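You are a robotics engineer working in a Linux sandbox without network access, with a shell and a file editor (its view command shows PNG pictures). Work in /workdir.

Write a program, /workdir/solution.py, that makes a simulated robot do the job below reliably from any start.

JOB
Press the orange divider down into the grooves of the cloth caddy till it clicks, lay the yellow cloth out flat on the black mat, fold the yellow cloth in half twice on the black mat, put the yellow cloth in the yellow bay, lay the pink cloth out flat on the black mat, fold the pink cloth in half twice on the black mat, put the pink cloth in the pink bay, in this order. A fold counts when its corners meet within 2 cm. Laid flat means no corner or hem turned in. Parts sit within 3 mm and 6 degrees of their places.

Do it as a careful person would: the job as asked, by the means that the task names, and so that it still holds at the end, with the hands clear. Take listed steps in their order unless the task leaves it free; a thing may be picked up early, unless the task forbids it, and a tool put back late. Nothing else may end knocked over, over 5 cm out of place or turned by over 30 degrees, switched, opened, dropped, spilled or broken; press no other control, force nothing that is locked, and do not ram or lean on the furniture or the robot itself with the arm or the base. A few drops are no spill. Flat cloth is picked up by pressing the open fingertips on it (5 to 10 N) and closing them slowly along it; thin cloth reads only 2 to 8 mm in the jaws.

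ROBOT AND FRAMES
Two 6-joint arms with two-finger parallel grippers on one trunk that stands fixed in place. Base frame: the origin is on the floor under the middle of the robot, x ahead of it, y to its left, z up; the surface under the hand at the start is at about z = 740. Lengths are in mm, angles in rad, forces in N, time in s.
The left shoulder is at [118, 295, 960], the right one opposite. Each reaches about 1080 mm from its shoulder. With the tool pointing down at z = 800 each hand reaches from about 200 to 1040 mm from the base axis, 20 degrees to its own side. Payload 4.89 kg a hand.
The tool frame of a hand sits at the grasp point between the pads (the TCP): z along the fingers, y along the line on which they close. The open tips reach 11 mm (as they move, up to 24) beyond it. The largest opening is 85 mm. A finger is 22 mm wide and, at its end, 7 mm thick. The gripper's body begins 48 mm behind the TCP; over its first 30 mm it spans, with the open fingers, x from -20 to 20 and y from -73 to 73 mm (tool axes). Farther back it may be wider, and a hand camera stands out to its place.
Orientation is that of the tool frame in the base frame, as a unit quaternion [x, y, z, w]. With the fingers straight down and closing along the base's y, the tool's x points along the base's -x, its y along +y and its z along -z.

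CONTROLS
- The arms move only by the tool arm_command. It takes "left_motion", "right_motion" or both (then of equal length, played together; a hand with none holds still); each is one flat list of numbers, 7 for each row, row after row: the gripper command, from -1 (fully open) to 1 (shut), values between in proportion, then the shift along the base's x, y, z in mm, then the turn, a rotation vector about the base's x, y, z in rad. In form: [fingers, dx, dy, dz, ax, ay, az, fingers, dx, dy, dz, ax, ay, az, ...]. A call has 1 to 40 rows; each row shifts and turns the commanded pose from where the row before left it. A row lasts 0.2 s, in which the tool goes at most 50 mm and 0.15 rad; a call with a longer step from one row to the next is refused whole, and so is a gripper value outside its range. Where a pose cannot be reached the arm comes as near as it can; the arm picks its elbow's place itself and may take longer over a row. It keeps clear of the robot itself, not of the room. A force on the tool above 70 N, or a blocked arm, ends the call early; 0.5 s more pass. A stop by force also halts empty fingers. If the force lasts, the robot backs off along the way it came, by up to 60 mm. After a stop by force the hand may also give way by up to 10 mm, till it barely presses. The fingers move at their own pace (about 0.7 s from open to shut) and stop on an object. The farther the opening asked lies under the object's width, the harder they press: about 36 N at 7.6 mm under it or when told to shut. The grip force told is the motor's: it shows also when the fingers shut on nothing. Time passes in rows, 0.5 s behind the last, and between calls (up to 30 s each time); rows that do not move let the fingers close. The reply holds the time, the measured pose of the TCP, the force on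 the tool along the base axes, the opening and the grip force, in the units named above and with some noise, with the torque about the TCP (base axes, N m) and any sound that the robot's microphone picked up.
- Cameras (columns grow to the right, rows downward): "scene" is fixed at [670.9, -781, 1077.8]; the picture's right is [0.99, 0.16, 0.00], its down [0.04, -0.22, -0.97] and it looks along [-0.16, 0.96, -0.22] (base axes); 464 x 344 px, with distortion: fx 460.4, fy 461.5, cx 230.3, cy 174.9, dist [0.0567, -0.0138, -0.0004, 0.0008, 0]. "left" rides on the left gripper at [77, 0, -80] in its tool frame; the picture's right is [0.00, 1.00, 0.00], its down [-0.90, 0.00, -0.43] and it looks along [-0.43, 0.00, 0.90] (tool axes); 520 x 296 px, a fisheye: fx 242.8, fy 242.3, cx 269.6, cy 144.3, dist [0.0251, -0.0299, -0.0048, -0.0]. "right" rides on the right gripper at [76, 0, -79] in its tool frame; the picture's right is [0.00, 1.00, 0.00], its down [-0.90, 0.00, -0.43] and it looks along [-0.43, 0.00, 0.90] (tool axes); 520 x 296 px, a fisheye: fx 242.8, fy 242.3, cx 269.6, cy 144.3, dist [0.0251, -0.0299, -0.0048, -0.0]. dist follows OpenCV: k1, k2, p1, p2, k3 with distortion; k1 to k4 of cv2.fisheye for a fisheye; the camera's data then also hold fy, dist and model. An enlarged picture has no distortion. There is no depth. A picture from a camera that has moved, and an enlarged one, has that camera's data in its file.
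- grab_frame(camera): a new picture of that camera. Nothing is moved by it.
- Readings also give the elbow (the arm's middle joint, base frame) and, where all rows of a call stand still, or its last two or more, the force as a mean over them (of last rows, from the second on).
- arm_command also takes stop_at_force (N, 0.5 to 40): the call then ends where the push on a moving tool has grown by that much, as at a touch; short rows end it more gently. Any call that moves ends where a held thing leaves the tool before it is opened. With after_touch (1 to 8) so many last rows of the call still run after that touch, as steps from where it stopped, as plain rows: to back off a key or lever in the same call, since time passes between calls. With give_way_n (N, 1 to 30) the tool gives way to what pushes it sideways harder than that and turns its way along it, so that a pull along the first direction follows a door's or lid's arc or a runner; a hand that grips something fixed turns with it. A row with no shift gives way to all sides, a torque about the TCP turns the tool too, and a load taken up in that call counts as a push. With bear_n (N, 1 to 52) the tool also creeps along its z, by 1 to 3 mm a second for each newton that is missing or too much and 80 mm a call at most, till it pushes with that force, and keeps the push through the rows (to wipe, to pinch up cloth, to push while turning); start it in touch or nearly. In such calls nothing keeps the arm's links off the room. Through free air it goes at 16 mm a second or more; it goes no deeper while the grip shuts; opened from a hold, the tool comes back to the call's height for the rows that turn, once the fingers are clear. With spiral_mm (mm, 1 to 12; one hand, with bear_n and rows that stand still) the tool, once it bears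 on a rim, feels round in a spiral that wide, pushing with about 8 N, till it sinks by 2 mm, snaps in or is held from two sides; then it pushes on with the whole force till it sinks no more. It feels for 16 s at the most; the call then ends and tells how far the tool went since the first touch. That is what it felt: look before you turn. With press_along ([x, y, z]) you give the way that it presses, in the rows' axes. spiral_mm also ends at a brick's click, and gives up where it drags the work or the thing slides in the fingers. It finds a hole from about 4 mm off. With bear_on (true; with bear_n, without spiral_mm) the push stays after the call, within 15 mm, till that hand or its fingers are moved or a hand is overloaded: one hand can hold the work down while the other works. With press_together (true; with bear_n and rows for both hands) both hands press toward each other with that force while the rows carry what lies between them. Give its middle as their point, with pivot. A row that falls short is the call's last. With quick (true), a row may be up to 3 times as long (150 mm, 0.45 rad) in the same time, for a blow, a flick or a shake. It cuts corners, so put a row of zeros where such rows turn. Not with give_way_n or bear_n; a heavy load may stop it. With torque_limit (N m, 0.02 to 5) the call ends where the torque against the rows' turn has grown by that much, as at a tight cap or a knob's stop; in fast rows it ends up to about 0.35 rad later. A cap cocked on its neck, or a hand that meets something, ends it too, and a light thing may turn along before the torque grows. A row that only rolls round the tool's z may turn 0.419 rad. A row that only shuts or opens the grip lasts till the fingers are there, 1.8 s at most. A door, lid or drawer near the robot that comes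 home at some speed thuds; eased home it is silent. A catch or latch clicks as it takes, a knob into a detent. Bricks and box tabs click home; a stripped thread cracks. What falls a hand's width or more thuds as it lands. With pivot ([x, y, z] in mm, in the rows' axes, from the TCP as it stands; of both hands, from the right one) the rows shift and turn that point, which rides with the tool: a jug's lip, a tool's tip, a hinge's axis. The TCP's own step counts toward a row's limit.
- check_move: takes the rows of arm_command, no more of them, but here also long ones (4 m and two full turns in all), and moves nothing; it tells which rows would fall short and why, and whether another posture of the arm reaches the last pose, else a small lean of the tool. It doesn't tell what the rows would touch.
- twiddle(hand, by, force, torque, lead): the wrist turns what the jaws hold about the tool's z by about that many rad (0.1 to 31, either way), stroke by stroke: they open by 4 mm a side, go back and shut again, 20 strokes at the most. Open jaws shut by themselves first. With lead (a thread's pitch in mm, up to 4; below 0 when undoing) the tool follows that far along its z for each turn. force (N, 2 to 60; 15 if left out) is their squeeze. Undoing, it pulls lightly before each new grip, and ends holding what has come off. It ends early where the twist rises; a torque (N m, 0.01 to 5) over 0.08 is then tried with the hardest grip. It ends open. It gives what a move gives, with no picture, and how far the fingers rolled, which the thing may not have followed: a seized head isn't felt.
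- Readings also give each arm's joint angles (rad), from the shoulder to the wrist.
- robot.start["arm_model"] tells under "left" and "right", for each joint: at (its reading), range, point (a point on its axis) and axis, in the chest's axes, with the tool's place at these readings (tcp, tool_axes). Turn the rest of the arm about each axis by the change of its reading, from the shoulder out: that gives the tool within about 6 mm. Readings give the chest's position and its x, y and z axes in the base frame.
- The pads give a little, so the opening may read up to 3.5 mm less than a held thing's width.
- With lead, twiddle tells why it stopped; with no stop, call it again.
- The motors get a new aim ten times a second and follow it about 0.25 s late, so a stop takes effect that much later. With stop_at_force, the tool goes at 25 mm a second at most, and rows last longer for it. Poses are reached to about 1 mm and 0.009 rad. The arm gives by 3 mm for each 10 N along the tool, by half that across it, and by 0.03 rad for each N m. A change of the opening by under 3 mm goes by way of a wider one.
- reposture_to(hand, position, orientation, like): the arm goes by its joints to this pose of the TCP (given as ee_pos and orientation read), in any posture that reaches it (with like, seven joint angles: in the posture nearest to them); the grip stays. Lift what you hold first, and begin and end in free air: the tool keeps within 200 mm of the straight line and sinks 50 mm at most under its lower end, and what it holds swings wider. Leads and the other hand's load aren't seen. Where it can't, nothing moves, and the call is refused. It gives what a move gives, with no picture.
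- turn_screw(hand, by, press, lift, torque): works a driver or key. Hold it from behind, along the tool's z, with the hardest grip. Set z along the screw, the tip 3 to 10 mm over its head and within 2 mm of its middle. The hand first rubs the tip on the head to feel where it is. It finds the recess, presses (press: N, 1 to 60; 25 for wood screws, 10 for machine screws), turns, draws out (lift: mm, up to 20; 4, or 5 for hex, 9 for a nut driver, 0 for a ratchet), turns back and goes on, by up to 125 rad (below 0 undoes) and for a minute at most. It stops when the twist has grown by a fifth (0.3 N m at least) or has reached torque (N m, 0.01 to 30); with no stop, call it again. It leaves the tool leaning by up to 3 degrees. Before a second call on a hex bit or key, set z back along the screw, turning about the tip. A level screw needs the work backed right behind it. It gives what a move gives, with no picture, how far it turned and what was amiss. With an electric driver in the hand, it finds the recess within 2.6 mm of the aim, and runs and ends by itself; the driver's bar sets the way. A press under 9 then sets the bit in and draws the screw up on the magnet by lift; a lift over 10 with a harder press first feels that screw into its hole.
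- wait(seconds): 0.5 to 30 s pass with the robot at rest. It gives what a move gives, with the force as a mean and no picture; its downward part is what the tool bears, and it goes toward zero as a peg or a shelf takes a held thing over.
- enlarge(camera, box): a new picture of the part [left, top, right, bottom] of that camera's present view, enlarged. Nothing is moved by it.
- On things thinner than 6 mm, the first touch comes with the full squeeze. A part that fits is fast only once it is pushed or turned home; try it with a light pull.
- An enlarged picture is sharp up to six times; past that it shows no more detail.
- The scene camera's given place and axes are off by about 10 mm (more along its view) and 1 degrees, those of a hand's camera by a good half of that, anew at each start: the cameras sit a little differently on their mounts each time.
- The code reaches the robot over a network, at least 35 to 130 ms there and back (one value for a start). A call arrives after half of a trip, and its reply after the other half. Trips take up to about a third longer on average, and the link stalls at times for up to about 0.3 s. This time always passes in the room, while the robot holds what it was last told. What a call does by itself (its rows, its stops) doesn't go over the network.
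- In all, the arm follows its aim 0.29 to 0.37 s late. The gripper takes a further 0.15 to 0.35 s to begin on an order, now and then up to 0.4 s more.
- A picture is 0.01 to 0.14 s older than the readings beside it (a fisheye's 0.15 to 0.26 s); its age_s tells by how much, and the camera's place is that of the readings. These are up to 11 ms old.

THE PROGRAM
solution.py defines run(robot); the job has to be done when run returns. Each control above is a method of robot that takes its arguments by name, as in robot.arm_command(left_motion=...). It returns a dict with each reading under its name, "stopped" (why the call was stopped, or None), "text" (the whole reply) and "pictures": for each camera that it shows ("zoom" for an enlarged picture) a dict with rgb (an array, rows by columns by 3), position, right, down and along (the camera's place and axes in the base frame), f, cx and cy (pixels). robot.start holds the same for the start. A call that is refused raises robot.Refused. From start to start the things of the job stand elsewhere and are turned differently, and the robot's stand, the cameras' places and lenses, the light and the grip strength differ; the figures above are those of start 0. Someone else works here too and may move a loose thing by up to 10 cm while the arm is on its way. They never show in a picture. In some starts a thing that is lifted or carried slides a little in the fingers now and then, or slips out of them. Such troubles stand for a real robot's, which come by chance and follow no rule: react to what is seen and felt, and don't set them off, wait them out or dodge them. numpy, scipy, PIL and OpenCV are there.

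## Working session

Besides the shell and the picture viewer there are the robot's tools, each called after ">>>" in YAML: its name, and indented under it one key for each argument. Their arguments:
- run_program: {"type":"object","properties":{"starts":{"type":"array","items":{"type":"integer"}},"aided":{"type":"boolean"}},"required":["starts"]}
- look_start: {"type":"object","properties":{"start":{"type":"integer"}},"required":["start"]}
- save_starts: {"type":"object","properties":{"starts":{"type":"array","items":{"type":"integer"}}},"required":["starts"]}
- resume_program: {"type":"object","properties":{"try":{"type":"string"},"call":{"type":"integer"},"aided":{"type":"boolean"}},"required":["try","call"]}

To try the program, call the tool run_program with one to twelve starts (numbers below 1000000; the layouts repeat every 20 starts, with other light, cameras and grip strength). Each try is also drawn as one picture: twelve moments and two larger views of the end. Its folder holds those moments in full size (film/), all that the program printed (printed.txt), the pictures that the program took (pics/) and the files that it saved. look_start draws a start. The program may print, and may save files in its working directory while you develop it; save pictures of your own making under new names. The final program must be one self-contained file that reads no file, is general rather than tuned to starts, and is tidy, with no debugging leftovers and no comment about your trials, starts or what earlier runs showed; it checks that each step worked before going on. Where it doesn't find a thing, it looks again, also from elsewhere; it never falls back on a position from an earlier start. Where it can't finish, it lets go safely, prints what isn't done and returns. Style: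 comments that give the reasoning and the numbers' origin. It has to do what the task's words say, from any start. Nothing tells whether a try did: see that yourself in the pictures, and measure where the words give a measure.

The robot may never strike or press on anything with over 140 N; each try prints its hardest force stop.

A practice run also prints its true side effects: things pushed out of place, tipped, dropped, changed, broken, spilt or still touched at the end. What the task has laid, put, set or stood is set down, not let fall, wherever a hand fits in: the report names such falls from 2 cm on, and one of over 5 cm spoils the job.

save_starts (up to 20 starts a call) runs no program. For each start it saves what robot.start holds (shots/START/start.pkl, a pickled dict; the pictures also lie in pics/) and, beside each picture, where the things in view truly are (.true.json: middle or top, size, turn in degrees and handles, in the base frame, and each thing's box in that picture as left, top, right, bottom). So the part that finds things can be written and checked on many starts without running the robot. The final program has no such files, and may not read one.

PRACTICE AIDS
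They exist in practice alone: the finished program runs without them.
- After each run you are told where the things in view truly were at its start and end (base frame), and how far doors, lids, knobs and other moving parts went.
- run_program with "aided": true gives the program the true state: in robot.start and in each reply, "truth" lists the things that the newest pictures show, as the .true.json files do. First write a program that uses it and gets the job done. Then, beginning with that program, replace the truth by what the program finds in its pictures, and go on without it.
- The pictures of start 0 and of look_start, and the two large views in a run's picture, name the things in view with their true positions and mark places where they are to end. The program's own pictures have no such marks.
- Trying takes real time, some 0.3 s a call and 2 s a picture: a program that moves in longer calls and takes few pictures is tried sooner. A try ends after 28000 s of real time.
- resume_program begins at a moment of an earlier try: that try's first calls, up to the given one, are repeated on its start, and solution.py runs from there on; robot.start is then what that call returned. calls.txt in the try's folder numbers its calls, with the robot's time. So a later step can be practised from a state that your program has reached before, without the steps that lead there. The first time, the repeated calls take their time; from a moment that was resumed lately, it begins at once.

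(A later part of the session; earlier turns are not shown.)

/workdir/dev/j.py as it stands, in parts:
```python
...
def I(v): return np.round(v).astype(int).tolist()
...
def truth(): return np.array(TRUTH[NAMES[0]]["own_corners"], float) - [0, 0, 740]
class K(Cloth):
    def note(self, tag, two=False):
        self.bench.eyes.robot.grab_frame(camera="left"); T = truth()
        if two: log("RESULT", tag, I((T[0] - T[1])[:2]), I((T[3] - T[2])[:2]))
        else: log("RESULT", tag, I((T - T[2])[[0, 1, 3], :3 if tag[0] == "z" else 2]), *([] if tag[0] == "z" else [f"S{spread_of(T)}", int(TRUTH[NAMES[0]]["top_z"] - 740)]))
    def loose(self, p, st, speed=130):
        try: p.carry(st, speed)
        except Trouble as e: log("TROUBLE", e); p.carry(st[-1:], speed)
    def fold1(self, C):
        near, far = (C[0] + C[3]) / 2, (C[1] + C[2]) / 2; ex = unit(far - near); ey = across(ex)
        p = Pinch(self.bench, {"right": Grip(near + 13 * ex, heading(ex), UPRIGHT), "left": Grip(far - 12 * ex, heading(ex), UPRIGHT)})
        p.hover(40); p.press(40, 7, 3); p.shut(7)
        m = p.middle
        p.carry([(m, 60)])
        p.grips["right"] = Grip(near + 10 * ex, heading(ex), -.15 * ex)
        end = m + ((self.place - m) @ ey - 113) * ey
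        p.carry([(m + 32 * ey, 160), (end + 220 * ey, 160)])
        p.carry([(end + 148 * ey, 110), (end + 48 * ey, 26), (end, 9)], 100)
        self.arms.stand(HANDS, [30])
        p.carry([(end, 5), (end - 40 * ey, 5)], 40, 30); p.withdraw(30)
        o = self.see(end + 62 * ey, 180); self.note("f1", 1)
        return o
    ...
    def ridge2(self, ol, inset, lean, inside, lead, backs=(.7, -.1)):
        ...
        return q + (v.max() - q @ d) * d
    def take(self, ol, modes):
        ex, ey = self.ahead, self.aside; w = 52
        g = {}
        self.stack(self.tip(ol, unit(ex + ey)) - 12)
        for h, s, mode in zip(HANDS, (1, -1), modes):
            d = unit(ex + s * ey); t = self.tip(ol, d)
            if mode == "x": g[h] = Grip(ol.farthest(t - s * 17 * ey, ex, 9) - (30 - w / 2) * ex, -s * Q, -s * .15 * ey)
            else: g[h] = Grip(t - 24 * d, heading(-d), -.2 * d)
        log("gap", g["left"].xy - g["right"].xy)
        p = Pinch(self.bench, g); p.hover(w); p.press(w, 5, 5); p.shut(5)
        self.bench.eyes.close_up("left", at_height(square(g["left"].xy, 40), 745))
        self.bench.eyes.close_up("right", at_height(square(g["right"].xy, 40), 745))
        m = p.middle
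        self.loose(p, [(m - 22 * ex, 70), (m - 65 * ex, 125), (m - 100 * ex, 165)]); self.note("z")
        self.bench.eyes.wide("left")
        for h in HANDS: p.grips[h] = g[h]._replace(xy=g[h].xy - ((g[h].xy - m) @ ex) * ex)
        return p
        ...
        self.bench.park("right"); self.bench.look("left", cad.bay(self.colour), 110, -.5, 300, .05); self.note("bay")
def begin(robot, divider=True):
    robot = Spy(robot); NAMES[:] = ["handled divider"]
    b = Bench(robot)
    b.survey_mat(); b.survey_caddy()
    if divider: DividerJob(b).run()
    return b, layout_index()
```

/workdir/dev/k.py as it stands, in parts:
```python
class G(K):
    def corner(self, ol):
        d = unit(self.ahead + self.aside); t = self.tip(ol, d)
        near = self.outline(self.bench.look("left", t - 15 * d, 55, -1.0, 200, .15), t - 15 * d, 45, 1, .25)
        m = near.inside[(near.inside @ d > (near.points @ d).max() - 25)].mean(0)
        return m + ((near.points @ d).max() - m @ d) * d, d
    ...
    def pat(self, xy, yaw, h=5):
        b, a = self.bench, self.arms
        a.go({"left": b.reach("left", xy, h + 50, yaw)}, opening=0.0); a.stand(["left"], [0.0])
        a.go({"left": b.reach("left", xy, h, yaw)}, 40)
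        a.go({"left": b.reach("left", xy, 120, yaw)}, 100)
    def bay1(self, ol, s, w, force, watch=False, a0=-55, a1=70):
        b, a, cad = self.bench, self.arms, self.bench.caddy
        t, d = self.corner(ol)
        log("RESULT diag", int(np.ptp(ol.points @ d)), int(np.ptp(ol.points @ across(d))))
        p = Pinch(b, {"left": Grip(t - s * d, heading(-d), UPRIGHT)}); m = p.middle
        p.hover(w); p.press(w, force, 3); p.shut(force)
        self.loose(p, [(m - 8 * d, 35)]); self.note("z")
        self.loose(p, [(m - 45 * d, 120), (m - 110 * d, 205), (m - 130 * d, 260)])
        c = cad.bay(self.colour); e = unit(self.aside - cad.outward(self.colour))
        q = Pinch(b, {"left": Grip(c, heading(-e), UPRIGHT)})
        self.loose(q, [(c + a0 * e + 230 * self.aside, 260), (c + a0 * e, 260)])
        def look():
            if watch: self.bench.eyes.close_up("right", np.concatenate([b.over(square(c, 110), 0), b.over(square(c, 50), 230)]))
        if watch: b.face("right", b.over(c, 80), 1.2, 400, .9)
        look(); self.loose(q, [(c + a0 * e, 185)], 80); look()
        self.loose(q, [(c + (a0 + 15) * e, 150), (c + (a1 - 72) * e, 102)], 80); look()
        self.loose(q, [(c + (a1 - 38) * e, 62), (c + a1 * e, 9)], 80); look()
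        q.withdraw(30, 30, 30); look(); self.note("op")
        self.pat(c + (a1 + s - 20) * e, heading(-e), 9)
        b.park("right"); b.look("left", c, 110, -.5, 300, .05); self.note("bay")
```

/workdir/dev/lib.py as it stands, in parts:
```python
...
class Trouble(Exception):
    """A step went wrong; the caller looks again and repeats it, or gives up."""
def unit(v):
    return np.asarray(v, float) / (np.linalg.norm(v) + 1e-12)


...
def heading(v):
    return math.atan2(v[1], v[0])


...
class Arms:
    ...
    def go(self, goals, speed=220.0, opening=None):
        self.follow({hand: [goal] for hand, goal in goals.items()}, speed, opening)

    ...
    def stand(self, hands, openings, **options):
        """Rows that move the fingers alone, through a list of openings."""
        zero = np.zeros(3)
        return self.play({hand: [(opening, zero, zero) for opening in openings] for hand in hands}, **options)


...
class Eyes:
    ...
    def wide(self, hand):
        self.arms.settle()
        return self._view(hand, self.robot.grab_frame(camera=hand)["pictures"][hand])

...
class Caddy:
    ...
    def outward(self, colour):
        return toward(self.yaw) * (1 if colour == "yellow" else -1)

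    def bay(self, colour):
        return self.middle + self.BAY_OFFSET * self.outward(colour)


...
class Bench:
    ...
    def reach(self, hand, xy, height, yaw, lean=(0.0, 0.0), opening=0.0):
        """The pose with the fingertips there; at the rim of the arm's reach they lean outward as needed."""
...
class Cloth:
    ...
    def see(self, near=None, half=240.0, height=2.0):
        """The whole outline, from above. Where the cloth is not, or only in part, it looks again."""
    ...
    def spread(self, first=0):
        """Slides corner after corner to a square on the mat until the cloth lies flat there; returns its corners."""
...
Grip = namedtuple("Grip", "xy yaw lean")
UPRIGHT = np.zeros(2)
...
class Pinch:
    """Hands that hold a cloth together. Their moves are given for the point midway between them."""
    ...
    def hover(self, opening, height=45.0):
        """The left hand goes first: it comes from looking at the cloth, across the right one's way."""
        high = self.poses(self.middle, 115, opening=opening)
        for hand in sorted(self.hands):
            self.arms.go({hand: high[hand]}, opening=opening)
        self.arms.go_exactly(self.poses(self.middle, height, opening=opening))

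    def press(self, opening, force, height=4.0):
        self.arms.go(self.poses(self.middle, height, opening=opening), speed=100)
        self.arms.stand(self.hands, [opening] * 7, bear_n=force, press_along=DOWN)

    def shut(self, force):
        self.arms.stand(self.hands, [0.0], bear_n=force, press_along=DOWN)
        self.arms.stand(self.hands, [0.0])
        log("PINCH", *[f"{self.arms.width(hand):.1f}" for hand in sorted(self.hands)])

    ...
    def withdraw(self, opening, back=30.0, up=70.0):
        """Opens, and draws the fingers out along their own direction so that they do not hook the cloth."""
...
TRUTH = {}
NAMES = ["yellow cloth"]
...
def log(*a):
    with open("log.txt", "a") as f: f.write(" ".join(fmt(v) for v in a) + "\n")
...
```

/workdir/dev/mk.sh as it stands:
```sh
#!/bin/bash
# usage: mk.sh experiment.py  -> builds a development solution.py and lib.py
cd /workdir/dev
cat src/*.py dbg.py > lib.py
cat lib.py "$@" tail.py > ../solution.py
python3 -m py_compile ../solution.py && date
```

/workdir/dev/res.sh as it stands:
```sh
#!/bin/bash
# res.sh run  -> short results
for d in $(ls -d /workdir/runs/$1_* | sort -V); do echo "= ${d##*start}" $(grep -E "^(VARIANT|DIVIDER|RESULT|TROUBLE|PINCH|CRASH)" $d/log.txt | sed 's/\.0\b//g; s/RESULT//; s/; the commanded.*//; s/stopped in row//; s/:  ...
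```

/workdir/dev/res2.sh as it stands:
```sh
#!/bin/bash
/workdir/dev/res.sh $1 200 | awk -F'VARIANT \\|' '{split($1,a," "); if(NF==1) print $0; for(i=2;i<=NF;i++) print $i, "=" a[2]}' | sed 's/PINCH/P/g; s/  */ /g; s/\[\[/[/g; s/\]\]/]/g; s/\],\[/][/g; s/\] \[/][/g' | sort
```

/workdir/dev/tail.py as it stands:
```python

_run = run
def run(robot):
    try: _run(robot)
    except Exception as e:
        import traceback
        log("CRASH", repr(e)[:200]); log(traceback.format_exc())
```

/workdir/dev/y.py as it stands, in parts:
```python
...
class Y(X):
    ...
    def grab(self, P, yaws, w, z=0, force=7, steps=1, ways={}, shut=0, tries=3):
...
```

View /workdir/dev/m.png

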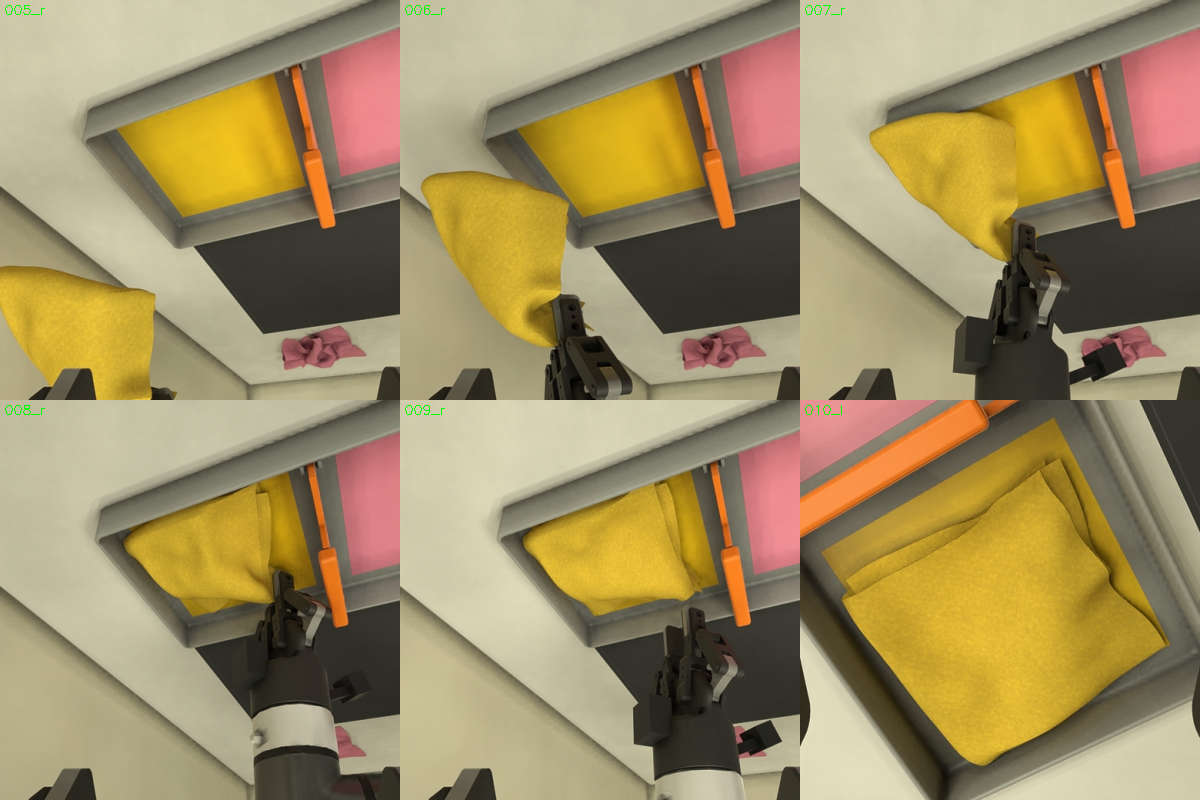

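```bash
cd /workdir/dev; python3 - <<'E'
s=open('j.py').read()
s=s.replace("def fold1(self, C):","def fold1(self, C, dr=0, dl=0):").replace("Grip(near + 13 * ex,","Grip(near + 13 * ex + dr * ey,").replace("Grip(far - 12 * ex,","Grip(far - 12 * ex + dl * ey,").replace("Grip(near + 10 * ex,","Grip(near + 10 * ex + dr * ey,")
s=s[:s.index("    def take(")]+s[s.index("def begin"):]
open('j.py','w').write(s)
s=open('k.py').read()
s=s[:s.index("    def bay1(")]+'''    def grab(self, ol, s, force):
        b = self.bench
        for k in range(4):
            t, d = self.corner(ol)
            p = Pinch(b, {"left": Grip(t - s * d, heading(-d), UPRIGHT)}); m = p.middle
            p.hover(85); p.press(85, force, 3); p.shut(force)
            self.loose(p, [(m - 10 * d, 45)]); self.note("z"); b.eyes.wide("left"); log("TIP", t)
            if truth()[:, 2].min() > 41: return p, d, s
            self.loose(p, [(m - 2 * d, 4)]); p.withdraw(34, 30, 30); self.pat(t - 20 * d, heading(-d))
            ol = self.see(ol.middle, 130, 4); self.note("MISS"); s = min(s + 4, 30)
        raise Trouble("no grab")
    def bay1(self, ol, s, force):
        b, a, cad = self.bench, self.arms, self.bench.caddy
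        p, d, s = self.grab(ol, s, force); m = p.middle
        self.loose(p, [(m - 30 * d, 120), (m - 70 * d, 240)])
        c = cad.bay(self.colour); e = unit(self.aside - cad.outward(self.colour)); side = unit(-self.aside - cad.outward(self.colour))
        q = Pinch(b, {"left": Grip(c, heading(-e), UPRIGHT)}); a1 = 96 - s
        self.loose(q, [(c + 15 * e + 200 * self.aside, 240), (c + 15 * e, 240)])
        b.eyes.wide("left")
        self.loose(q, [(c + 15 * e, 140), (c + (a1 - 25) * e, 80, {"left": .12 * side}), (c + (a1 - 5) * e, 35, {"left": .25 * side}), (c + a1 * e, 9, {"left": .25 * side})], 80)
        q.withdraw(26, 30, 30); self.note("op")
        xy = c + 76 * e; P = lambda h: b.reach("left", xy, h, heading(-e), .25 * side)
        a.go({"left": P(60)}, opening=0.0); a.stand(["left"], [0.0]); a.go({"left": P(8)}, 40); a.go({"left": P(130)}, 100)
        b.look("left", c, 110, -.5, 300, .05); self.note("bay"); log("RESULT", I(np.array(TRUTH["cloth caddy"]["centre"][:2]) - [730, 0]))
        b.look("left", c + 85 * e, 55, -.5, 200, .05)
'''
open('k.py','w').write(s)
E
cat > e21.py <<'E'
def run(robot):
    b, k = begin(robot)
    for n, colour in enumerate(("yellow", "pink")):
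        NAMES[:] = [colour + " cloth"]
        s = (18, 22, 27)[k % 3]; d = [(3, 1), (5, 2)][k // 3 % 2]; V = [(42, .5, 0, 20), (52, .5, 0, 15)][k // 6]
        log("VARIANT |", f"s{s} d{d[0]} V{k // 6}", colour[0])
        f = G(b, colour)
        ol = f.fold1(f.spread(1 - n), *d)
        for t in range(3):
            ok, ol = f.ridge2(ol, *V)
            if ok: break
        else: return
        f.bay1(ol, s, 9)
E
./mk.sh j.py k.py e21.py
```

```text
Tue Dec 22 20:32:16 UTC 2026
```

>>> run_program:
  starts: [160,161,162,163,164,165,166,147,148,169,170,171]
  aided: true

```text
start 160: the program ran to its end; ended at 442 s after 332 calls; force stops 0; side effects: none; picture: runs/028_start160/film.png
truly, at the start (base frame, mm): handled divider middle [620.0, -181.0, 788.0], turned 3.0 degrees; yellow cloth middle [630.0, 671.0, 755.0], its own corners [[554.0, 775.0, 747.0], [554.0, 568.0, 744.0], [705.0, 582.0, 741.0], [712.0, 776.0, 741.0]], 36% lying open; black mat top [730.0, 330.0, 740.0], turned 90.0 degrees; yellow bay top [828.0, 0.0, 744.0], turned 90.0 degrees; pink cloth middle [831.0, 671.0, 754.0], its own corners [[723.0, 769.0, 743.0], [744.0, 578.0, 741.0], [887.0, 573.0, 741.0], [900.0, 764.0, 741.0]], 37% lying open; pink bay top [632.0, 0.0, 744.0], turned 90.0 degrees
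truly, at the end (base frame, mm): handled divider middle [731.0, -1.0, 789.0], turned 90.0 degrees; yellow cloth middle [699.0, 297.0, 741.0], its own corners [[544.0, 448.0, 747.0], [546.0, 152.0, 743.0], [845.0, 149.0, 741.0], [845.0, 449.0, 741.0]], 100% lying open; black mat top [730.0, 330.0, 740.0], turned 90.0 degrees; yellow bay top [829.0, -1.0, 744.0], turned 90.0 degrees; pink cloth middle [831.0, 670.0, 754.0], its own corners [[723.0, 769.0, 743.0], [747.0, 572.0, 741.0], [887.0, 573.0, 741.0], [900.0, 764.0, 741.0]], 38% lying open; pink bay top [633.0, -1.0, 744.0], turned 90.0 degrees; silicone spacer middle [380.0, -305.0, 749.0], turned -90.0 degrees; silicone spacer middle [392.0, -355.0, 749.0], turned -90.0 degrees; carriage plate middle [540.0, -370.0, 762.0], turned -90.0 degrees; divider stand middle [620.0, -181.0, 751.0], turned 3.0 degrees; silicone spacer middle [380.0, -405.0, 749.0], turned -90.0 degrees; silicone spacer middle [392.0, -455.0, 749.0], turned -90.0 degrees; belt clamp middle [380.0, -530.0, 749.0], turned -96.0 degrees; cloth caddy middle [731.0, -1.0, 760.0], turned -90.0 degrees

start 161: the program ran to its end; ended at 595 s after 401 calls; force stops 0; side effects: none; picture: runs/028_start161/film.png
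truly, at the start (base frame, mm): handled divider middle [673.0, -190.0, 788.0], turned 20.0 degrees; yellow cloth middle [630.0, 671.0, 755.0], its own corners [[554.0, 775.0, 747.0], [554.0, 568.0, 744.0], [705.0, 582.0, 741.0], [712.0, 776.0, 741.0]], 36% lying open; black mat top [730.0, 330.0, 740.0], turned 90.0 degrees; yellow bay top [828.0, 0.0, 744.0], turned 90.0 degrees; pink cloth middle [831.0, 671.0, 754.0], its own corners [[723.0, 769.0, 743.0], [744.0, 578.0, 741.0], [887.0, 573.0, 741.0], [900.0, 764.0, 741.0]], 37% lying open; pink bay top [632.0, 0.0, 744.0], turned 90.0 degrees; cloth caddy middle [730.0, 0.0, 760.0], turned -90.0 degrees
truly, at the end (base frame, mm): handled divider middle [731.0, 0.0, 789.0], turned 91.0 degrees; yellow cloth middle [825.0, 10.0, 755.0], its own corners [[748.0, 64.0, 745.0], [759.0, 76.0, 745.0], [765.0, 79.0, 748.0], [765.0, 74.0, 750.0]], 25% lying open; black mat top [730.0, 330.0, 740.0], turned 90.0 degrees; yellow bay top [829.0, 0.0, 744.0], turned 90.0 degrees; pink cloth middle [637.0, -1.0, 759.0], its own corners [[685.0, 66.0, 745.0], [696.0, 67.0, 745.0], [702.0, 66.0, 745.0], [691.0, 72.0, 749.0]], 19% lying open; pink bay top [633.0, -1.0, 744.0], turned 90.0 degrees; cloth caddy middle [731.0, 0.0, 760.0], turned -90.0 degrees; divider stand middle [673.0, -190.0, 751.0], turned 20.0 degrees; silicone spacer middle [380.0, -305.0, 749.0], turned -90.0 degrees; silicone spacer middle [392.0, -355.0, 749.0], turned -90.0 degrees; carriage plate middle [540.0, -370.0, 762.0], turned -90.0 degrees; silicone spacer middle [380.0, -405.0, 749.0], turned -90.0 degrees; silicone spacer middle [392.0, -455.0, 749.0], turned -90.0 degrees; belt clamp middle [380.0, -530.0, 749.0], turned -96.0 degrees

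start 162: the program ran to its end; ended at 602 s after 408 calls; force stops 0; side effects: none; picture: runs/028_start162/film.png
truly, at the start (base frame, mm): handled divider middle [620.0, -190.0, 788.0], turned 12.0 degrees; yellow cloth middle [630.0, 671.0, 755.0], its own corners [[554.0, 775.0, 747.0], [553.0, 568.0, 744.0], [705.0, 582.0, 741.0], [712.0, 776.0, 741.0]], 36% lying open; black mat top [730.0, 330.0, 740.0], turned 90.0 degrees; yellow bay top [828.0, 0.0, 744.0], turned 90.0 degrees; pink cloth middle [831.0, 671.0, 754.0], its own corners [[723.0, 769.0, 743.0], [744.0, 579.0, 741.0], [886.0, 574.0, 741.0], [900.0, 764.0, 741.0]], 37% lying open; pink bay top [632.0, 0.0, 744.0], turned 90.0 degrees; cloth caddy middle [730.0, 0.0, 760.0], turned -90.0 degrees; divider stand middle [620.0, -190.0, 751.0], turned 12.0 degrees
truly, at the end (base frame, mm): handled divider middle [731.0, 0.0, 789.0], turned 90.0 degrees; yellow cloth middle [827.0, 9.0, 753.0], its own corners [[751.0, 75.0, 745.0], [763.0, 86.0, 745.0], [765.0, 85.0, 747.0], [760.0, 67.0, 758.0]], 26% lying open; black mat top [730.0, 330.0, 740.0], turned 90.0 degrees; yellow bay top [829.0, 0.0, 744.0], turned 90.0 degrees; pink cloth middle [632.0, 1.0, 758.0], its own corners [[683.0, 77.0, 745.0], [679.0, 73.0, 748.0], [684.0, 79.0, 749.0], [686.0, 74.0, 749.0]], 22% lying open; pink bay top [633.0, 0.0, 744.0], turned 90.0 degrees; cloth caddy middle [731.0, 0.0, 760.0], turned -90.0 degrees; divider stand middle [620.0, -190.0, 751.0], turned 12.0 degrees; silicone spacer middle [380.0, -305.0, 749.0], turned -90.0 degrees; silicone spacer middle [392.0, -355.0, 749.0], turned -90.0 degrees; carriage plate middle [540.0, -370.0, 762.0], turned -90.0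 degrees; silicone spacer middle [380.0, -405.0, 749.0], turned -90.0 degrees; silicone spacer middle [392.0, -455.0, 749.0], turned -90.0 degrees; belt clamp middle [380.0, -530.0, 749.0], turned -96.0 degrees

start 163: the program ran to its end; ended at 688 s after 472 calls; force stops 0; side effects: none; picture: runs/028_start163/film.png
truly, at the start (base frame, mm): handled divider middle [780.0, -194.0, 788.0], turned 11.0 degrees; yellow cloth middle [630.0, 671.0, 755.0], its own corners [[554.0, 775.0, 747.0], [554.0, 568.0, 744.0], [705.0, 582.0, 741.0], [712.0, 776.0, 741.0]], 36% lying open; black mat top [730.0, 330.0, 740.0], turned 90.0 degrees; yellow bay top [828.0, 0.0, 744.0], turned 90.0 degrees; pink cloth middle [831.0, 671.0, 754.0], its own corners [[723.0, 769.0, 743.0], [744.0, 578.0, 741.0], [887.0, 573.0, 741.0], [900.0, 764.0, 741.0]], 37% lying open; pink bay top [632.0, 0.0, 744.0], turned 90.0 degrees; cloth caddy middle [730.0, 0.0, 760.0], turned -90.0 degrees; divider stand middle [780.0, -194.0, 751.0], turned 11.0 degrees
truly, at the end (base frame, mm): handled divider middle [731.0, -1.0, 789.0], turned 90.0 degrees; yellow cloth middle [829.0, -1.0, 757.0], its own corners [[754.0, 53.0, 745.0], [763.0, 62.0, 745.0], [777.0, 62.0, 746.0], [777.0, 63.0, 748.0]], 21% lying open; black mat top [730.0, 330.0, 740.0], turned 90.0 degrees; yellow bay top [829.0, -1.0, 744.0], turned 90.0 degrees; pink cloth middle [635.0, -2.0, 759.0], its own corners [[688.0, 67.0, 746.0], [690.0, 58.0, 745.0], [700.0, 62.0, 747.0], [694.0, 69.0, 750.0]], 22% lying open; pink bay top [633.0, -1.0, 744.0], turned 90.0 degrees; cloth caddy middle [731.0, -1.0, 760.0], turned -90.0 degrees; divider stand middle [780.0, -194.0, 751.0],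 turned 11.0 degrees; silicone spacer middle [380.0, -305.0, 749.0], turned -90.0 degrees; silicone spacer middle [392.0, -355.0, 749.0], turned -90.0 degrees; carriage plate middle [540.0, -370.0, 762.0], turned -90.0 degrees; silicone spacer middle [380.0, -405.0, 749.0], turned -90.0 degrees; silicone spacer middle [392.0, -455.0, 749.0], turned -90.0 degrees; belt clamp middle [380.0, -530.0, 749.0], turned -96.0 degrees

start 164: the program ran to its end; ended at 637 s after 439 calls; force stops 0; side effects: none; picture: runs/028_start164/film.png
truly, at the start (base frame, mm): handled divider middle [726.0, -195.0, 788.0], turned -13.0 degrees; yellow cloth middle [630.0, 671.0, 755.0], its own corners [[554.0, 775.0, 747.0], [554.0, 568.0, 744.0], [705.0, 582.0, 741.0], [712.0, 776.0, 741.0]], 36% lying open; black mat top [730.0, 330.0, 740.0], turned 90.0 degrees; yellow bay top [828.0, 0.0, 744.0], turned 90.0 degrees; pink cloth middle [831.0, 671.0, 754.0], its own corners [[723.0, 769.0, 743.0], [744.0, 578.0, 741.0], [887.0, 573.0, 741.0], [900.0, 764.0, 741.0]], 37% lying open; pink bay top [632.0, 0.0, 744.0], turned 90.0 degrees; cloth caddy middle [730.0, 0.0, 760.0], turned -90.0 degrees
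truly, at the end (base frame, mm): handled divider middle [733.0, 0.0, 789.0], turned 91.0 degrees; yellow cloth middle [824.0, -9.0, 754.0], its own corners [[769.0, 64.0, 745.0], [773.0, 71.0, 745.0], [764.0, 73.0, 746.0], [761.0, 64.0, 748.0]], 23% lying open; black mat top [730.0, 330.0, 740.0], turned 90.0 degrees; yellow bay top [831.0, 1.0, 744.0], turned 90.0 degrees; pink cloth middle [642.0, -8.0, 758.0], its own corners [[696.0, 58.0, 745.0], [698.0, 55.0, 745.0], [696.0, 75.0, 745.0], [683.0, 73.0, 746.0]], 22% lying open; pink bay top [635.0, -1.0, 744.0], turned 90.0 degrees; cloth caddy middle [733.0, 0.0, 760.0], turned -90.0 degrees; divider stand middle [726.0, -194.0, 751.0], turned -12.0 degrees; silicone spacer middle [380.0, -305.0, 749.0], turned -90.0 degrees; silicone spacer middle [392.0, -355.0, 749.0], turned -90.0 degrees; carriage plate middle [540.0, -370.0, 762.0], turned -90.0 degrees; silicone spacer middle [380.0, -405.0, 749.0], turned -90.0 degrees; silicone spacer middle [392.0, -455.0, 749.0], turned -90.0 degrees; belt clamp middle [380.0, -530.0, 749.0], turned -96.0 degrees

start 165: the program ran to its end; ended at 567 s after 404 calls; force stops 0; side effects: none; picture: runs/028_start165/film.png
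truly, at the start (base frame, mm): handled divider middle [632.0, -184.0, 788.0], turned 22.0 degrees; yellow cloth middle [630.0, 671.0, 755.0], its own corners [[554.0, 775.0, 747.0], [554.0, 568.0, 744.0], [705.0, 582.0, 741.0], [712.0, 776.0, 741.0]], 36% lying open; black mat top [730.0, 330.0, 740.0], turned 90.0 degrees; yellow bay top [828.0, 0.0, 744.0], turned 90.0 degrees; pink cloth middle [831.0, 671.0, 754.0], its own corners [[723.0, 769.0, 743.0], [744.0, 578.0, 741.0], [887.0, 573.0, 741.0], [900.0, 764.0, 741.0]], 37% lying open; pink bay top [632.0, 0.0, 744.0], turned 90.0 degrees; cloth caddy middle [730.0, 0.0, 760.0], turned -90.0 degrees; divider stand middle [632.0, -184.0, 751.0], turned 22.0 degrees; silicone spacer middle [380.0, -305.0, 749.0], turned -90.0 degrees
truly, at the end (base frame, mm): handled divider middle [731.0, 0.0, 789.0], turned 90.0 degrees; yellow cloth middle [825.0, 6.0, 756.0], its own corners [[763.0, 65.0, 745.0], [754.0, 44.0, 745.0], [740.0, 57.0, 745.0], [749.0, 46.0, 752.0]], 24% lying open; black mat top [730.0, 330.0, 740.0], turned 90.0 degrees; yellow bay top [829.0, 0.0, 744.0], turned 90.0 degrees; pink cloth middle [639.0, -2.0, 755.0], its own corners [[710.0, 64.0, 745.0], [714.0, 45.0, 745.0], [711.0, 66.0, 747.0], [702.0, 67.0, 751.0]], 24% lying open; pink bay top [633.0, 0.0, 744.0], turned 90.0 degrees; cloth caddy middle [731.0, 0.0, 760.0], turned -90.0 degrees; divider stand middle [632.0, -184.0, 751.0], turned 22.0 degrees; silicone spacer middle [380.0, -305.0, 749.0], turned -90.0 degrees; silicone spacer middle [392.0, -355.0, 749.0], turned -90.0 degrees; carriage plate middle [540.0, -370.0, 762.0], turned -90.0 degrees; silicone spacer middle [380.0, -405.0, 749.0], turned -90.0 degrees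; silicone spacer middle [392.0, -455.0, 749.0], turned -90.0 degrees; belt clamp middle [380.0, -530.0, 749.0], turned -96.0 degrees

start 166: the program ran to its end; ended at 464 s after 343 calls; force stops 0; side effects: none; picture: runs/028_start166/film.png
truly, at the start (base frame, mm): handled divider middle [607.0, -171.0, 788.0], turned -6.0 degrees; yellow cloth middle [630.0, 671.0, 755.0], its own corners [[554.0, 775.0, 747.0], [554.0, 568.0, 744.0], [705.0, 582.0, 741.0], [712.0, 776.0, 741.0]], 36% lying open; black mat top [730.0, 330.0, 740.0], turned 90.0 degrees; yellow bay top [828.0, 0.0, 744.0], turned 90.0 degrees; pink cloth middle [831.0, 671.0, 754.0], its own corners [[723.0, 769.0, 743.0], [744.0, 578.0, 741.0], [887.0, 573.0, 741.0], [900.0, 764.0, 741.0]], 37% lying open; pink bay top [632.0, 0.0, 744.0], turned 90.0 degrees; cloth caddy middle [730.0, 0.0, 760.0], turned -90.0 degrees; divider stand middle [607.0, -171.0, 751.0], turned -6.0 degrees
truly, at the end (base frame, mm): handled divider middle [731.0, 1.0, 789.0], turned 90.0 degrees; yellow cloth middle [694.0, 306.0, 744.0], its own corners [[545.0, 450.0, 743.0], [549.0, 152.0, 743.0], [830.0, 248.0, 741.0], [847.0, 441.0, 741.0]], 87% lying open; black mat top [730.0, 330.0, 740.0], turned 90.0 degrees; yellow bay top [829.0, 1.0, 744.0], turned 90.0 degrees; pink cloth middle [831.0, 670.0, 754.0], its own corners [[723.0, 769.0, 743.0], [747.0, 573.0, 741.0], [887.0, 573.0, 741.0], [900.0, 764.0, 741.0]], 38% lying open; pink bay top [633.0, 1.0, 744.0], turned 90.0 degrees; silicone spacer middle [380.0, -305.0, 749.0], turned -90.0 degrees; silicone spacer middle [392.0, -355.0, 749.0], turned -90.0 degrees; divider stand middle [607.0, -171.0, 751.0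], turned -6.0 degrees; carriage plate middle [540.0, -370.0, 762.0], turned -90.0 degrees; carriage rest middle [540.0, -370.0, 747.0], turned -90.0 degrees; silicone spacer middle [380.0, -405.0, 749.0], turned -90.0 degrees; silicone spacer middle [392.0, -455.0, 749.0], turned -90.0 degrees; belt clamp middle [380.0, -530.0, 749.0], turned -96.0 degrees; cloth caddy middle [731.0, 1.0, 760.0], turned -90.0 degrees

start 147: the program ran to its end; ended at 119 s after 96 calls; force stops 0; side effects: none; picture: runs/028_start147/film.png
truly, at the start (base frame, mm): handled divider middle [612.0, -170.0, 788.0], turned 1.0 degrees; yellow cloth middle [630.0, 671.0, 755.0], its own corners [[554.0, 775.0, 747.0], [554.0, 568.0, 744.0], [705.0, 582.0, 741.0], [712.0, 776.0, 741.0]], 36% lying open; black mat top [730.0, 330.0, 740.0], turned 90.0 degrees; yellow bay top [828.0, 0.0, 744.0], turned 90.0 degrees; pink cloth middle [831.0, 671.0, 754.0], its own corners [[723.0, 769.0, 743.0], [744.0, 578.0, 741.0], [887.0, 573.0, 741.0], [900.0, 764.0, 741.0]], 37% lying open; pink bay top [632.0, 0.0, 744.0], turned 90.0 degrees; cloth caddy middle [730.0, 0.0, 760.0], turned -90.0 degrees; divider stand middle [612.0, -170.0, 751.0], turned 1.0 degrees; silicone spacer middle [380.0, -305.0, 749.0], turned -90.0 degrees
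truly, at the end (base frame, mm): handled divider middle [612.0, -170.0, 788.0], turned 1.0 degrees; yellow cloth middle [630.0, 671.0, 755.0], its own corners [[554.0, 775.0, 747.0], [554.0, 568.0, 744.0], [705.0, 582.0, 741.0], [712.0, 776.0, 741.0]], 36% lying open; black mat top [730.0, 330.0, 740.0], turned 90.0 degrees; yellow bay top [828.0, 0.0, 744.0], turned 90.0 degrees; pink cloth middle [831.0, 671.0, 754.0], its own corners [[723.0, 769.0, 743.0], [744.0, 578.0, 741.0], [887.0, 573.0, 741.0], [900.0, 764.0, 741.0]], 37% lying open; pink bay top [632.0, 0.0, 744.0], turned 90.0 degrees; divider stand middle [612.0, -170.0, 751.0], turned 1.0 degrees; carriage plate middle [540.0, -370.0, 762.0], turned -90.0 degrees; cloth caddy middle [730.0, 0.0, 760.0], turned -90.0 degrees; silicone spacer middle [380.0, -305.0, 749.0], turned -90.0 degrees; silicone spacer middle [392.0, -355.0, 749.0], turned -90.0 degrees

start 148: the program ran to its end; ended at 630 s after 434 calls; force stops 0; side effects: none; picture: runs/028_start148/film.png
truly, at the start (base frame, mm): handled divider middle [648.0, -204.0, 788.0], turned -6.0 degrees; yellow cloth middle [630.0, 671.0, 755.0], its own corners [[554.0, 775.0, 747.0], [553.0, 568.0, 744.0], [705.0, 582.0, 741.0], [712.0, 776.0, 741.0]], 36% lying open; black mat top [730.0, 330.0, 740.0], turned 90.0 degrees; yellow bay top [828.0, 0.0, 744.0], turned 90.0 degrees; pink cloth middle [831.0, 671.0, 754.0], its own corners [[723.0, 769.0, 743.0], [744.0, 579.0, 741.0], [886.0, 574.0, 741.0], [900.0, 764.0, 741.0]], 37% lying open; pink bay top [632.0, 0.0, 744.0], turned 90.0 degrees; cloth caddy middle [730.0, 0.0, 760.0], turned -90.0 degrees
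truly, at the end (base frame, mm): handled divider middle [730.0, 1.0, 789.0], turned 90.0 degrees; yellow cloth middle [828.0, 8.0, 757.0], its own corners [[767.0, 77.0, 745.0], [776.0, 78.0, 745.0], [765.0, 79.0, 748.0], [767.0, 79.0, 751.0]], 23% lying open; black mat top [730.0, 330.0, 740.0], turned 90.0 degrees; yellow bay top [828.0, 1.0, 744.0], turned 90.0 degrees; pink cloth middle [645.0, -6.0, 755.0], its own corners [[693.0, 76.0, 745.0], [701.0, 69.0, 747.0], [704.0, 67.0, 748.0], [706.0, 69.0, 749.0]], 24% lying open; pink bay top [632.0, 1.0, 744.0], turned 90.0 degrees; cloth caddy middle [730.0, 1.0, 760.0], turned -90.0 degrees; divider stand middle [648.0, -204.0, 751.0], turned -6.0 degrees; silicone spacer middle [380.0, -305.0, 749.0], turned -90.0 degrees; silicone spacer middle [392.0, -355.0, 749.0], turned -90.0 degrees; carriage plate middle [540.0, -370.0, 762.0], turned -90.0 degrees; silicone spacer middle [380.0, -405.0, 749.0], turned -90.0 degrees; silicone spacer middle [392.0, -455.0, 749.0], turned -90.0 degrees; belt clamp middle [380.0, -530.0, 749.0], turned -96.0 degrees

start 169: the program ran to its end; ended at 613 s after 405 calls; force stops 0; side effects: none; picture: runs/028_start169/film.png
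truly, at the start (base frame, mm): handled divider middle [644.0, -167.0, 788.0], turned -18.0 degrees; yellow cloth middle [630.0, 671.0, 755.0], its own corners [[554.0, 775.0, 747.0], [553.0, 568.0, 744.0], [705.0, 582.0, 741.0], [712.0, 776.0, 741.0]], 36% lying open; black mat top [730.0, 330.0, 740.0], turned 90.0 degrees; yellow bay top [828.0, 0.0, 744.0], turned 90.0 degrees; pink cloth middle [831.0, 671.0, 754.0], its own corners [[723.0, 769.0, 743.0], [744.0, 579.0, 741.0], [886.0, 574.0, 741.0], [900.0, 764.0, 741.0]], 37% lying open; pink bay top [632.0, 0.0, 744.0], turned 90.0 degrees; cloth caddy middle [730.0, 0.0, 760.0], turned -90.0 degrees; divider stand middle [644.0, -167.0, 751.0], turned -18.0 degrees
truly, at the end (base frame, mm): handled divider middle [731.0, 1.0, 789.0], turned 90.0 degrees; yellow cloth middle [821.0, -8.0, 756.0], its own corners [[796.0, 74.0, 745.0], [796.0, 74.0, 748.0], [786.0, 87.0, 751.0], [770.0, 75.0, 748.0]], 22% lying open; black mat top [730.0, 330.0, 740.0], turned 90.0 degrees; yellow bay top [829.0, 1.0, 744.0], turned 90.0 degrees; pink cloth middle [644.0, -8.0, 753.0], its own corners [[704.0, 60.0, 746.0], [704.0, 55.0, 749.0], [704.0, 51.0, 750.0], [710.0, 50.0, 749.0]], 23% lying open; pink bay top [633.0, 1.0, 744.0], turned 90.0 degrees; cloth caddy middle [731.0, 1.0, 760.0], turned -90.0 degrees; divider stand middle [644.0, -167.0, 751.0], turned -18.0 degrees; silicone spacer middle [380.0, -305.0, 749.0], turned -90.0 degrees; silicone spacer middle [392.0, -355.0, 749.0], turned -90.0 degrees; carriage plate middle [540.0, -370.0, 762.0], turned -90.0 degrees; silicone spacer middle [380.0, -405.0, 749.0], turned -90.0 degrees; silicone spacer middle [392.0, -455.0, 749.0], turned -90.0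 degrees; belt clamp middle [380.0, -530.0, 749.0], turned -96.0 degrees

start 170: the program ran to its end; ended at 569 s after 393 calls; force stops 0; side effects: none; picture: runs/028_start170/film.png
truly, at the start (base frame, mm): handled divider middle [707.0, -206.0, 788.0], turned -4.0 degrees; yellow cloth middle [630.0, 671.0, 755.0], its own corners [[554.0, 775.0, 747.0], [554.0, 568.0, 744.0], [705.0, 582.0, 741.0], [712.0, 776.0, 741.0]], 36% lying open; black mat top [730.0, 330.0, 740.0], turned 90.0 degrees; yellow bay top [828.0, 0.0, 744.0], turned 90.0 degrees; pink cloth middle [831.0, 671.0, 754.0], its own corners [[723.0, 769.0, 743.0], [744.0, 578.0, 741.0], [887.0, 573.0, 741.0], [900.0, 764.0, 741.0]], 37% lying open; pink bay top [632.0, 0.0, 744.0], turned 90.0 degrees; cloth caddy middle [730.0, 0.0, 760.0], turned -90.0 degrees; divider stand middle [707.0, -206.0, 751.0], turned -4.0 degrees
truly, at the end (base frame, mm): handled divider middle [731.0, 0.0, 789.0], turned 90.0 degrees; yellow cloth middle [814.0, -1.0, 757.0], its own corners [[780.0, 58.0, 745.0], [848.0, 50.0, 745.0], [770.0, 86.0, 745.0], [757.0, 89.0, 745.0]], 24% lying open; black mat top [730.0, 330.0, 740.0], turned 90.0 degrees; yellow bay top [829.0, 0.0, 744.0], turned 90.0 degrees; pink cloth middle [642.0, -4.0, 757.0], its own corners [[696.0, 70.0, 745.0], [694.0, 69.0, 747.0], [698.0, 64.0, 747.0], [693.0, 72.0, 748.0]], 22% lying open; pink bay top [633.0, 0.0, 744.0], turned 90.0 degrees; cloth caddy middle [731.0, 0.0, 760.0], turned -90.0 degrees; divider stand middle [707.0, -206.0, 751.0], turned -4.0 degrees; silicone spacer middle [380.0, -305.0, 749.0], turned -90.0 degrees; silicone spacer middle [392.0, -355.0, 749.0], turned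 -90.0 degrees; carriage plate middle [540.0, -370.0, 762.0], turned -90.0 degrees; silicone spacer middle [380.0, -405.0, 749.0], turned -90.0 degrees; silicone spacer middle [392.0, -455.0, 749.0], turned -90.0 degrees; belt clamp middle [380.0, -530.0, 749.0], turned -96.0 degrees

start 171: the program ran to its end; ended at 468 s after 331 calls; force stops 0; side effects: none; picture: runs/028_start171/film.png
truly, at the start (base frame, mm): handled divider middle [750.0, -177.0, 788.0], turned -26.0 degrees; yellow cloth middle [630.0, 671.0, 755.0], its own corners [[554.0, 775.0, 747.0], [554.0, 568.0, 744.0], [705.0, 582.0, 741.0], [712.0, 776.0, 741.0]], 36% lying open; black mat top [730.0, 330.0, 740.0], turned 90.0 degrees; yellow bay top [828.0, 0.0, 744.0], turned 90.0 degrees; pink cloth middle [831.0, 671.0, 754.0], its own corners [[723.0, 769.0, 743.0], [744.0, 578.0, 741.0], [887.0, 573.0, 741.0], [900.0, 764.0, 741.0]], 37% lying open; pink bay top [632.0, 0.0, 744.0], turned 90.0 degrees; cloth caddy middle [730.0, 0.0, 760.0], turned -90.0 degrees; divider stand middle [750.0, -177.0, 751.0], turned -26.0 degrees
truly, at the end (base frame, mm): handled divider middle [731.0, 0.0, 789.0], turned 90.0 degrees; yellow cloth middle [668.0, 271.0, 753.0], its own corners [[707.0, 352.0, 741.0], [726.0, 354.0, 741.0], [727.0, 351.0, 743.0], [754.0, 273.0, 742.0]], 25% lying open; black mat top [730.0, 330.0, 740.0], turned 90.0 degrees; yellow bay top [829.0, 0.0, 744.0], turned 90.0 degrees; pink cloth middle [831.0, 670.0, 754.0], its own corners [[723.0, 769.0, 743.0], [747.0, 572.0, 741.0], [887.0, 573.0, 741.0], [900.0, 764.0, 741.0]], 38% lying open; pink bay top [633.0, 0.0, 744.0], turned 90.0 degrees; silicone spacer middle [380.0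, -305.0, 749.0], turned -90.0 degrees; silicone spacer middle [392.0, -355.0, 749.0], turned -90.0 degrees; carriage plate middle [540.0, -370.0, 762.0], turned -90.0 degrees; silicone spacer middle [380.0, -405.0, 749.0], turned -90.0 degrees; silicone spacer middle [392.0, -455.0, 749.0], turned -90.0 degrees; cloth caddy middle [731.0, 0.0, 760.0], turned -90.0 degrees; divider stand middle [750.0, -177.0, 751.0], turned -26.0 degrees; belt clamp middle [380.0, -530.0, 749.0], turned -96.0 degrees
```

```bash
cd /workdir/dev; ./res2.sh 028 | sed 's/ z \[[^f]*f2/ f2/'
```

```text
 s18 d3 V0 y CRASH Trouble('the yellow cloth will not lie flat') =160
 s18 d3 V1 y CRASH Trouble('the yellow cloth will not lie flat') =166
 s18 d5 V0 p flat 4 P 4.5 6.6 f1 [-2,7][-1,2] P 4.6 3.9 f2 [-11,10][-5,-5][-9,10] S16 29 P 7.9 z [-7,-1,-2][-10,-6,-9][-13,-7,20] op [-8,2][-8,-7][-7,6] S22 48 bay [-12,5][-10,-4][-6,7] S13 45 [1,-1] =163
 s18 d5 V0 y flat 4 P 4.6 4.6 f1 [-3,5][-3,2] P 3.2 5.8 f2 [-10,25][-3,15][-5,-3] S28 19 P 5.4 z [8,10,-12][8,7,-4][-5,-3,18] MISS [-5,20][0,16][-5,3] S21 18 P 6.7 z [8,11,-16][6,6,-9][-1,-1,14] MISS [-3,18][1,14][-5,2] S18 18 P 8.6 z [9,8,-16][8,6,-6][1,0,6] op [-19,-3][-10,3][-1,0] S23 47 bay [-23,-9][-14,0][0,1] S25 46 [1,-1] =163
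 s18 d5 V1 p flat 4 P 2.6 3.9 f1 [-2,8][-1,0] P 5.8 6.2 f2 [-8,16][0,5][-3,2] S18 16 P 3.7 z [5,7,-4][2,3,-2][1,0,6] op [1,9][-1,5][4,-1] S13 37 bay [0,9][0,4][6,-1] S12 34 [1,1] =169
 s18 d5 V1 y flat 3 P 3.3 2.1 f1 [-2,7][0,1] P 4.4 3.3 f2 [-19,7][-11,-3][-2,5] S20 29 P 3.6 z [-7,-6,-5][-6,-7,-7][1,1,3] op [7,-14][11,-11][-11,-8] S33 44 bay [10,-13][10,-13][-16,-12] S26 39 [1,1] =169
 s22 d3 V0 p flat 4 P 4.5 4.1 f1 [-2,8][-3,2] P 3.3 3.2 f2 [-11,9][-3,0][-8,-1] S14 25 P 9.6 z [-3,1,0][-1,0,-5][-5,-1,11] op [-12,3][-4,1][-7,6] S13 47 bay [-17,0][-6,1][-11,6] S17 44 [1,0] =161
 s22 d3 V0 y flat 5 P 3.1 3.8 f1 [-3,7][-2,1] P 5.2 2.2 f2 [-11,14][-1,2][-9,-1] S17 21 P 4.5 z [-2,-2,-19][-2,-2,-14][-8,-3,7] op [-14,-13][-2,-3][1,-4] S21 40 bay [-17,-15][-6,-3][0,-5] S22 34 [1,0] =161
 s22 d5 V0 p flat 4 P 2.5 2.1 f1 [-2,5][0,1] P 3.2 2.5 f2 [-10,-2][0,-13][-7,-3] S14 25 P 6.8 z [-3,-6,-2][-2,-8,-4][-6,-5,12] op [-1,-13][0,-16][-9,0] S23 47 bay [0,-17][2,-20][-13,-2] S23 45 [3,0] =164
 s22 d5 V0 y flat 5 P 2.8 2.6 f1 [-3,4][-1,2] P 4.4 1.9 f2 [-12,2][-2,-3][-10,-7] S12 19 P 4.8 z [-7,-4,-10][-7,-7,-17][-8,-4,0] op [9,-5][11,-5][1,-7] S15 39 bay [5,-9][9,-2][-3,-9] S14 35 [3,0] =164
 s22 d5 V1 p flat 4 P 2.7 2.7 f1 [-2,6][0,0] P 3.9 3.6 f2 [-14,20][-3,6][-5,4] S24 18 P 6 z [-2,2,-19][-3,3,-13][-3,2,0] op [-2,4][-5,4][-4,4] S10 42 bay [-2,6][-4,5][-5,8] S9 39 [1,0] =170
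 s22 d5 V1 y flat 3 P 2.6 2.5 f1 [-2,5][-1,1] P 2.1 7.2 f2 [-14,-16][-4,-32][-2,-8] S32 27 P 3 z [-12,-13,-11][-19,-23,-11][-4,-5,1] op [14,-25][83,-35][-6,-3] S94 41 bay [10,-28][78,-36][-13,3] S99 37 [1,0] =170
 s27 d3 V0 p flat 4 P 2.4 2.9 f1 [-2,8][-2,2] P 3.9 3.6 f2 [-10,10][-5,-3][-8,0] S14 22 P 6.5 z [-6,6,-18][-9,-4,-14][-9,1,4] op [-7,1][-6,-7][-1,-6] S17 46 bay [-1,-2][-5,-6][2,-5] S7 44 [1,0] =162
 s27 d3 V0 y flat 6 P 2.4 2.5 f1 [-4,6][-4,2] P 4.2 2.7 f2 [-10,15][-3,5][-7,-2] S18 30 P 5.1 z [4,4,-10][0,1,-3][-2,-2,5] op [-8,-2][3,2][15,-25] S84 83 bay [-14,-10][-2,1][-5,-18] S23 29 [1,0] =162
 s27 d3 V1 p flat 4 P 2.9 3.3 f1 [-4,5][-4,3] P 3.5 4.1 f2 [-9,15][-3,6][-2,2] S17 16 P 6.8 z [-2,7,-15][-8,7,-7][-3,1,3] op [-6,5][-4,2][2,-1] S18 40 bay [-11,9][-3,2][2,2] S15 35 [0,1] =148
 s27 d3 V1 y flat 6 P 3.1 2.9 f1 [-2,8][-2,1] P 3.1 2.5 f2 [-4,4][1,-6][-3,2] S11 24 P 6 z [-3,7,-22][-4,-1,-17][-4,3,3] op [-8,-11][2,-8][13,-28] S98 100 bay [2,-2][11,-1][2,0] S11 41 [0,1] =148
 s27 d5 V0 p flat 4 P 2.1 2.1 f1 [-3,6][-3,3] P 5 3.3 f2 [-2,6][1,-8][-3,-3] S14 31 P 6.3 z [-1,3,-13][-6,-4,-10][-3,-4,7] op [0,0][-4,-10][-2,-5] S26 46 bay [-1,-2][3,-21][-9,1] S25 36 [1,0] =165
 s27 d5 V0 y flat 3 P 3.2 6.8 f1 [-12,-4][-10,0] P 2.3 2.7 f2 [-1,-13][-12,-9][-22,-3] S23 27 P 6.2 z [0,-10,-6][-8,-16,-12][-10,-16,-6] op [19,9][18,-9][8,-7] S22 50 bay [23,8][14,-13][9,-11] S24 47 [1,0] =165
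 s27 d5 V1 y flat 5 P 2.8 2.1 f1 [-22,-28][-18,4] P 2.3 1.4 f2 [-52,38][-5,20][16,-94] S148 31 P 3.7 z [-3,34,-54][4,4,-14][29,-68,-29] MISS [-32,37][-1,17][18,-88] S134 28 P 5.1 z [-2,2,3][6,7,3][31,-63,-33] MISS [-34,23][-9,19][16,-82] S116 29 P 5 z [-2,4,-16][4,15,-18][25,-50,-45] MISS [-26,12][-3,11][24,-81] S105 38 P 5.2 z [-4,-10,-19][1,3,-16][30,-55,-41] MISS [-20,1][-1,3][27,-78] S91 41 CRASH Trouble('no grab') =171
= 147 TROUBLE the divider does not stand upright TROUBLE the divider does not stand upright TROUBLE the divider does not stand upright CRASH Trouble('the divider does not stand upright')
```

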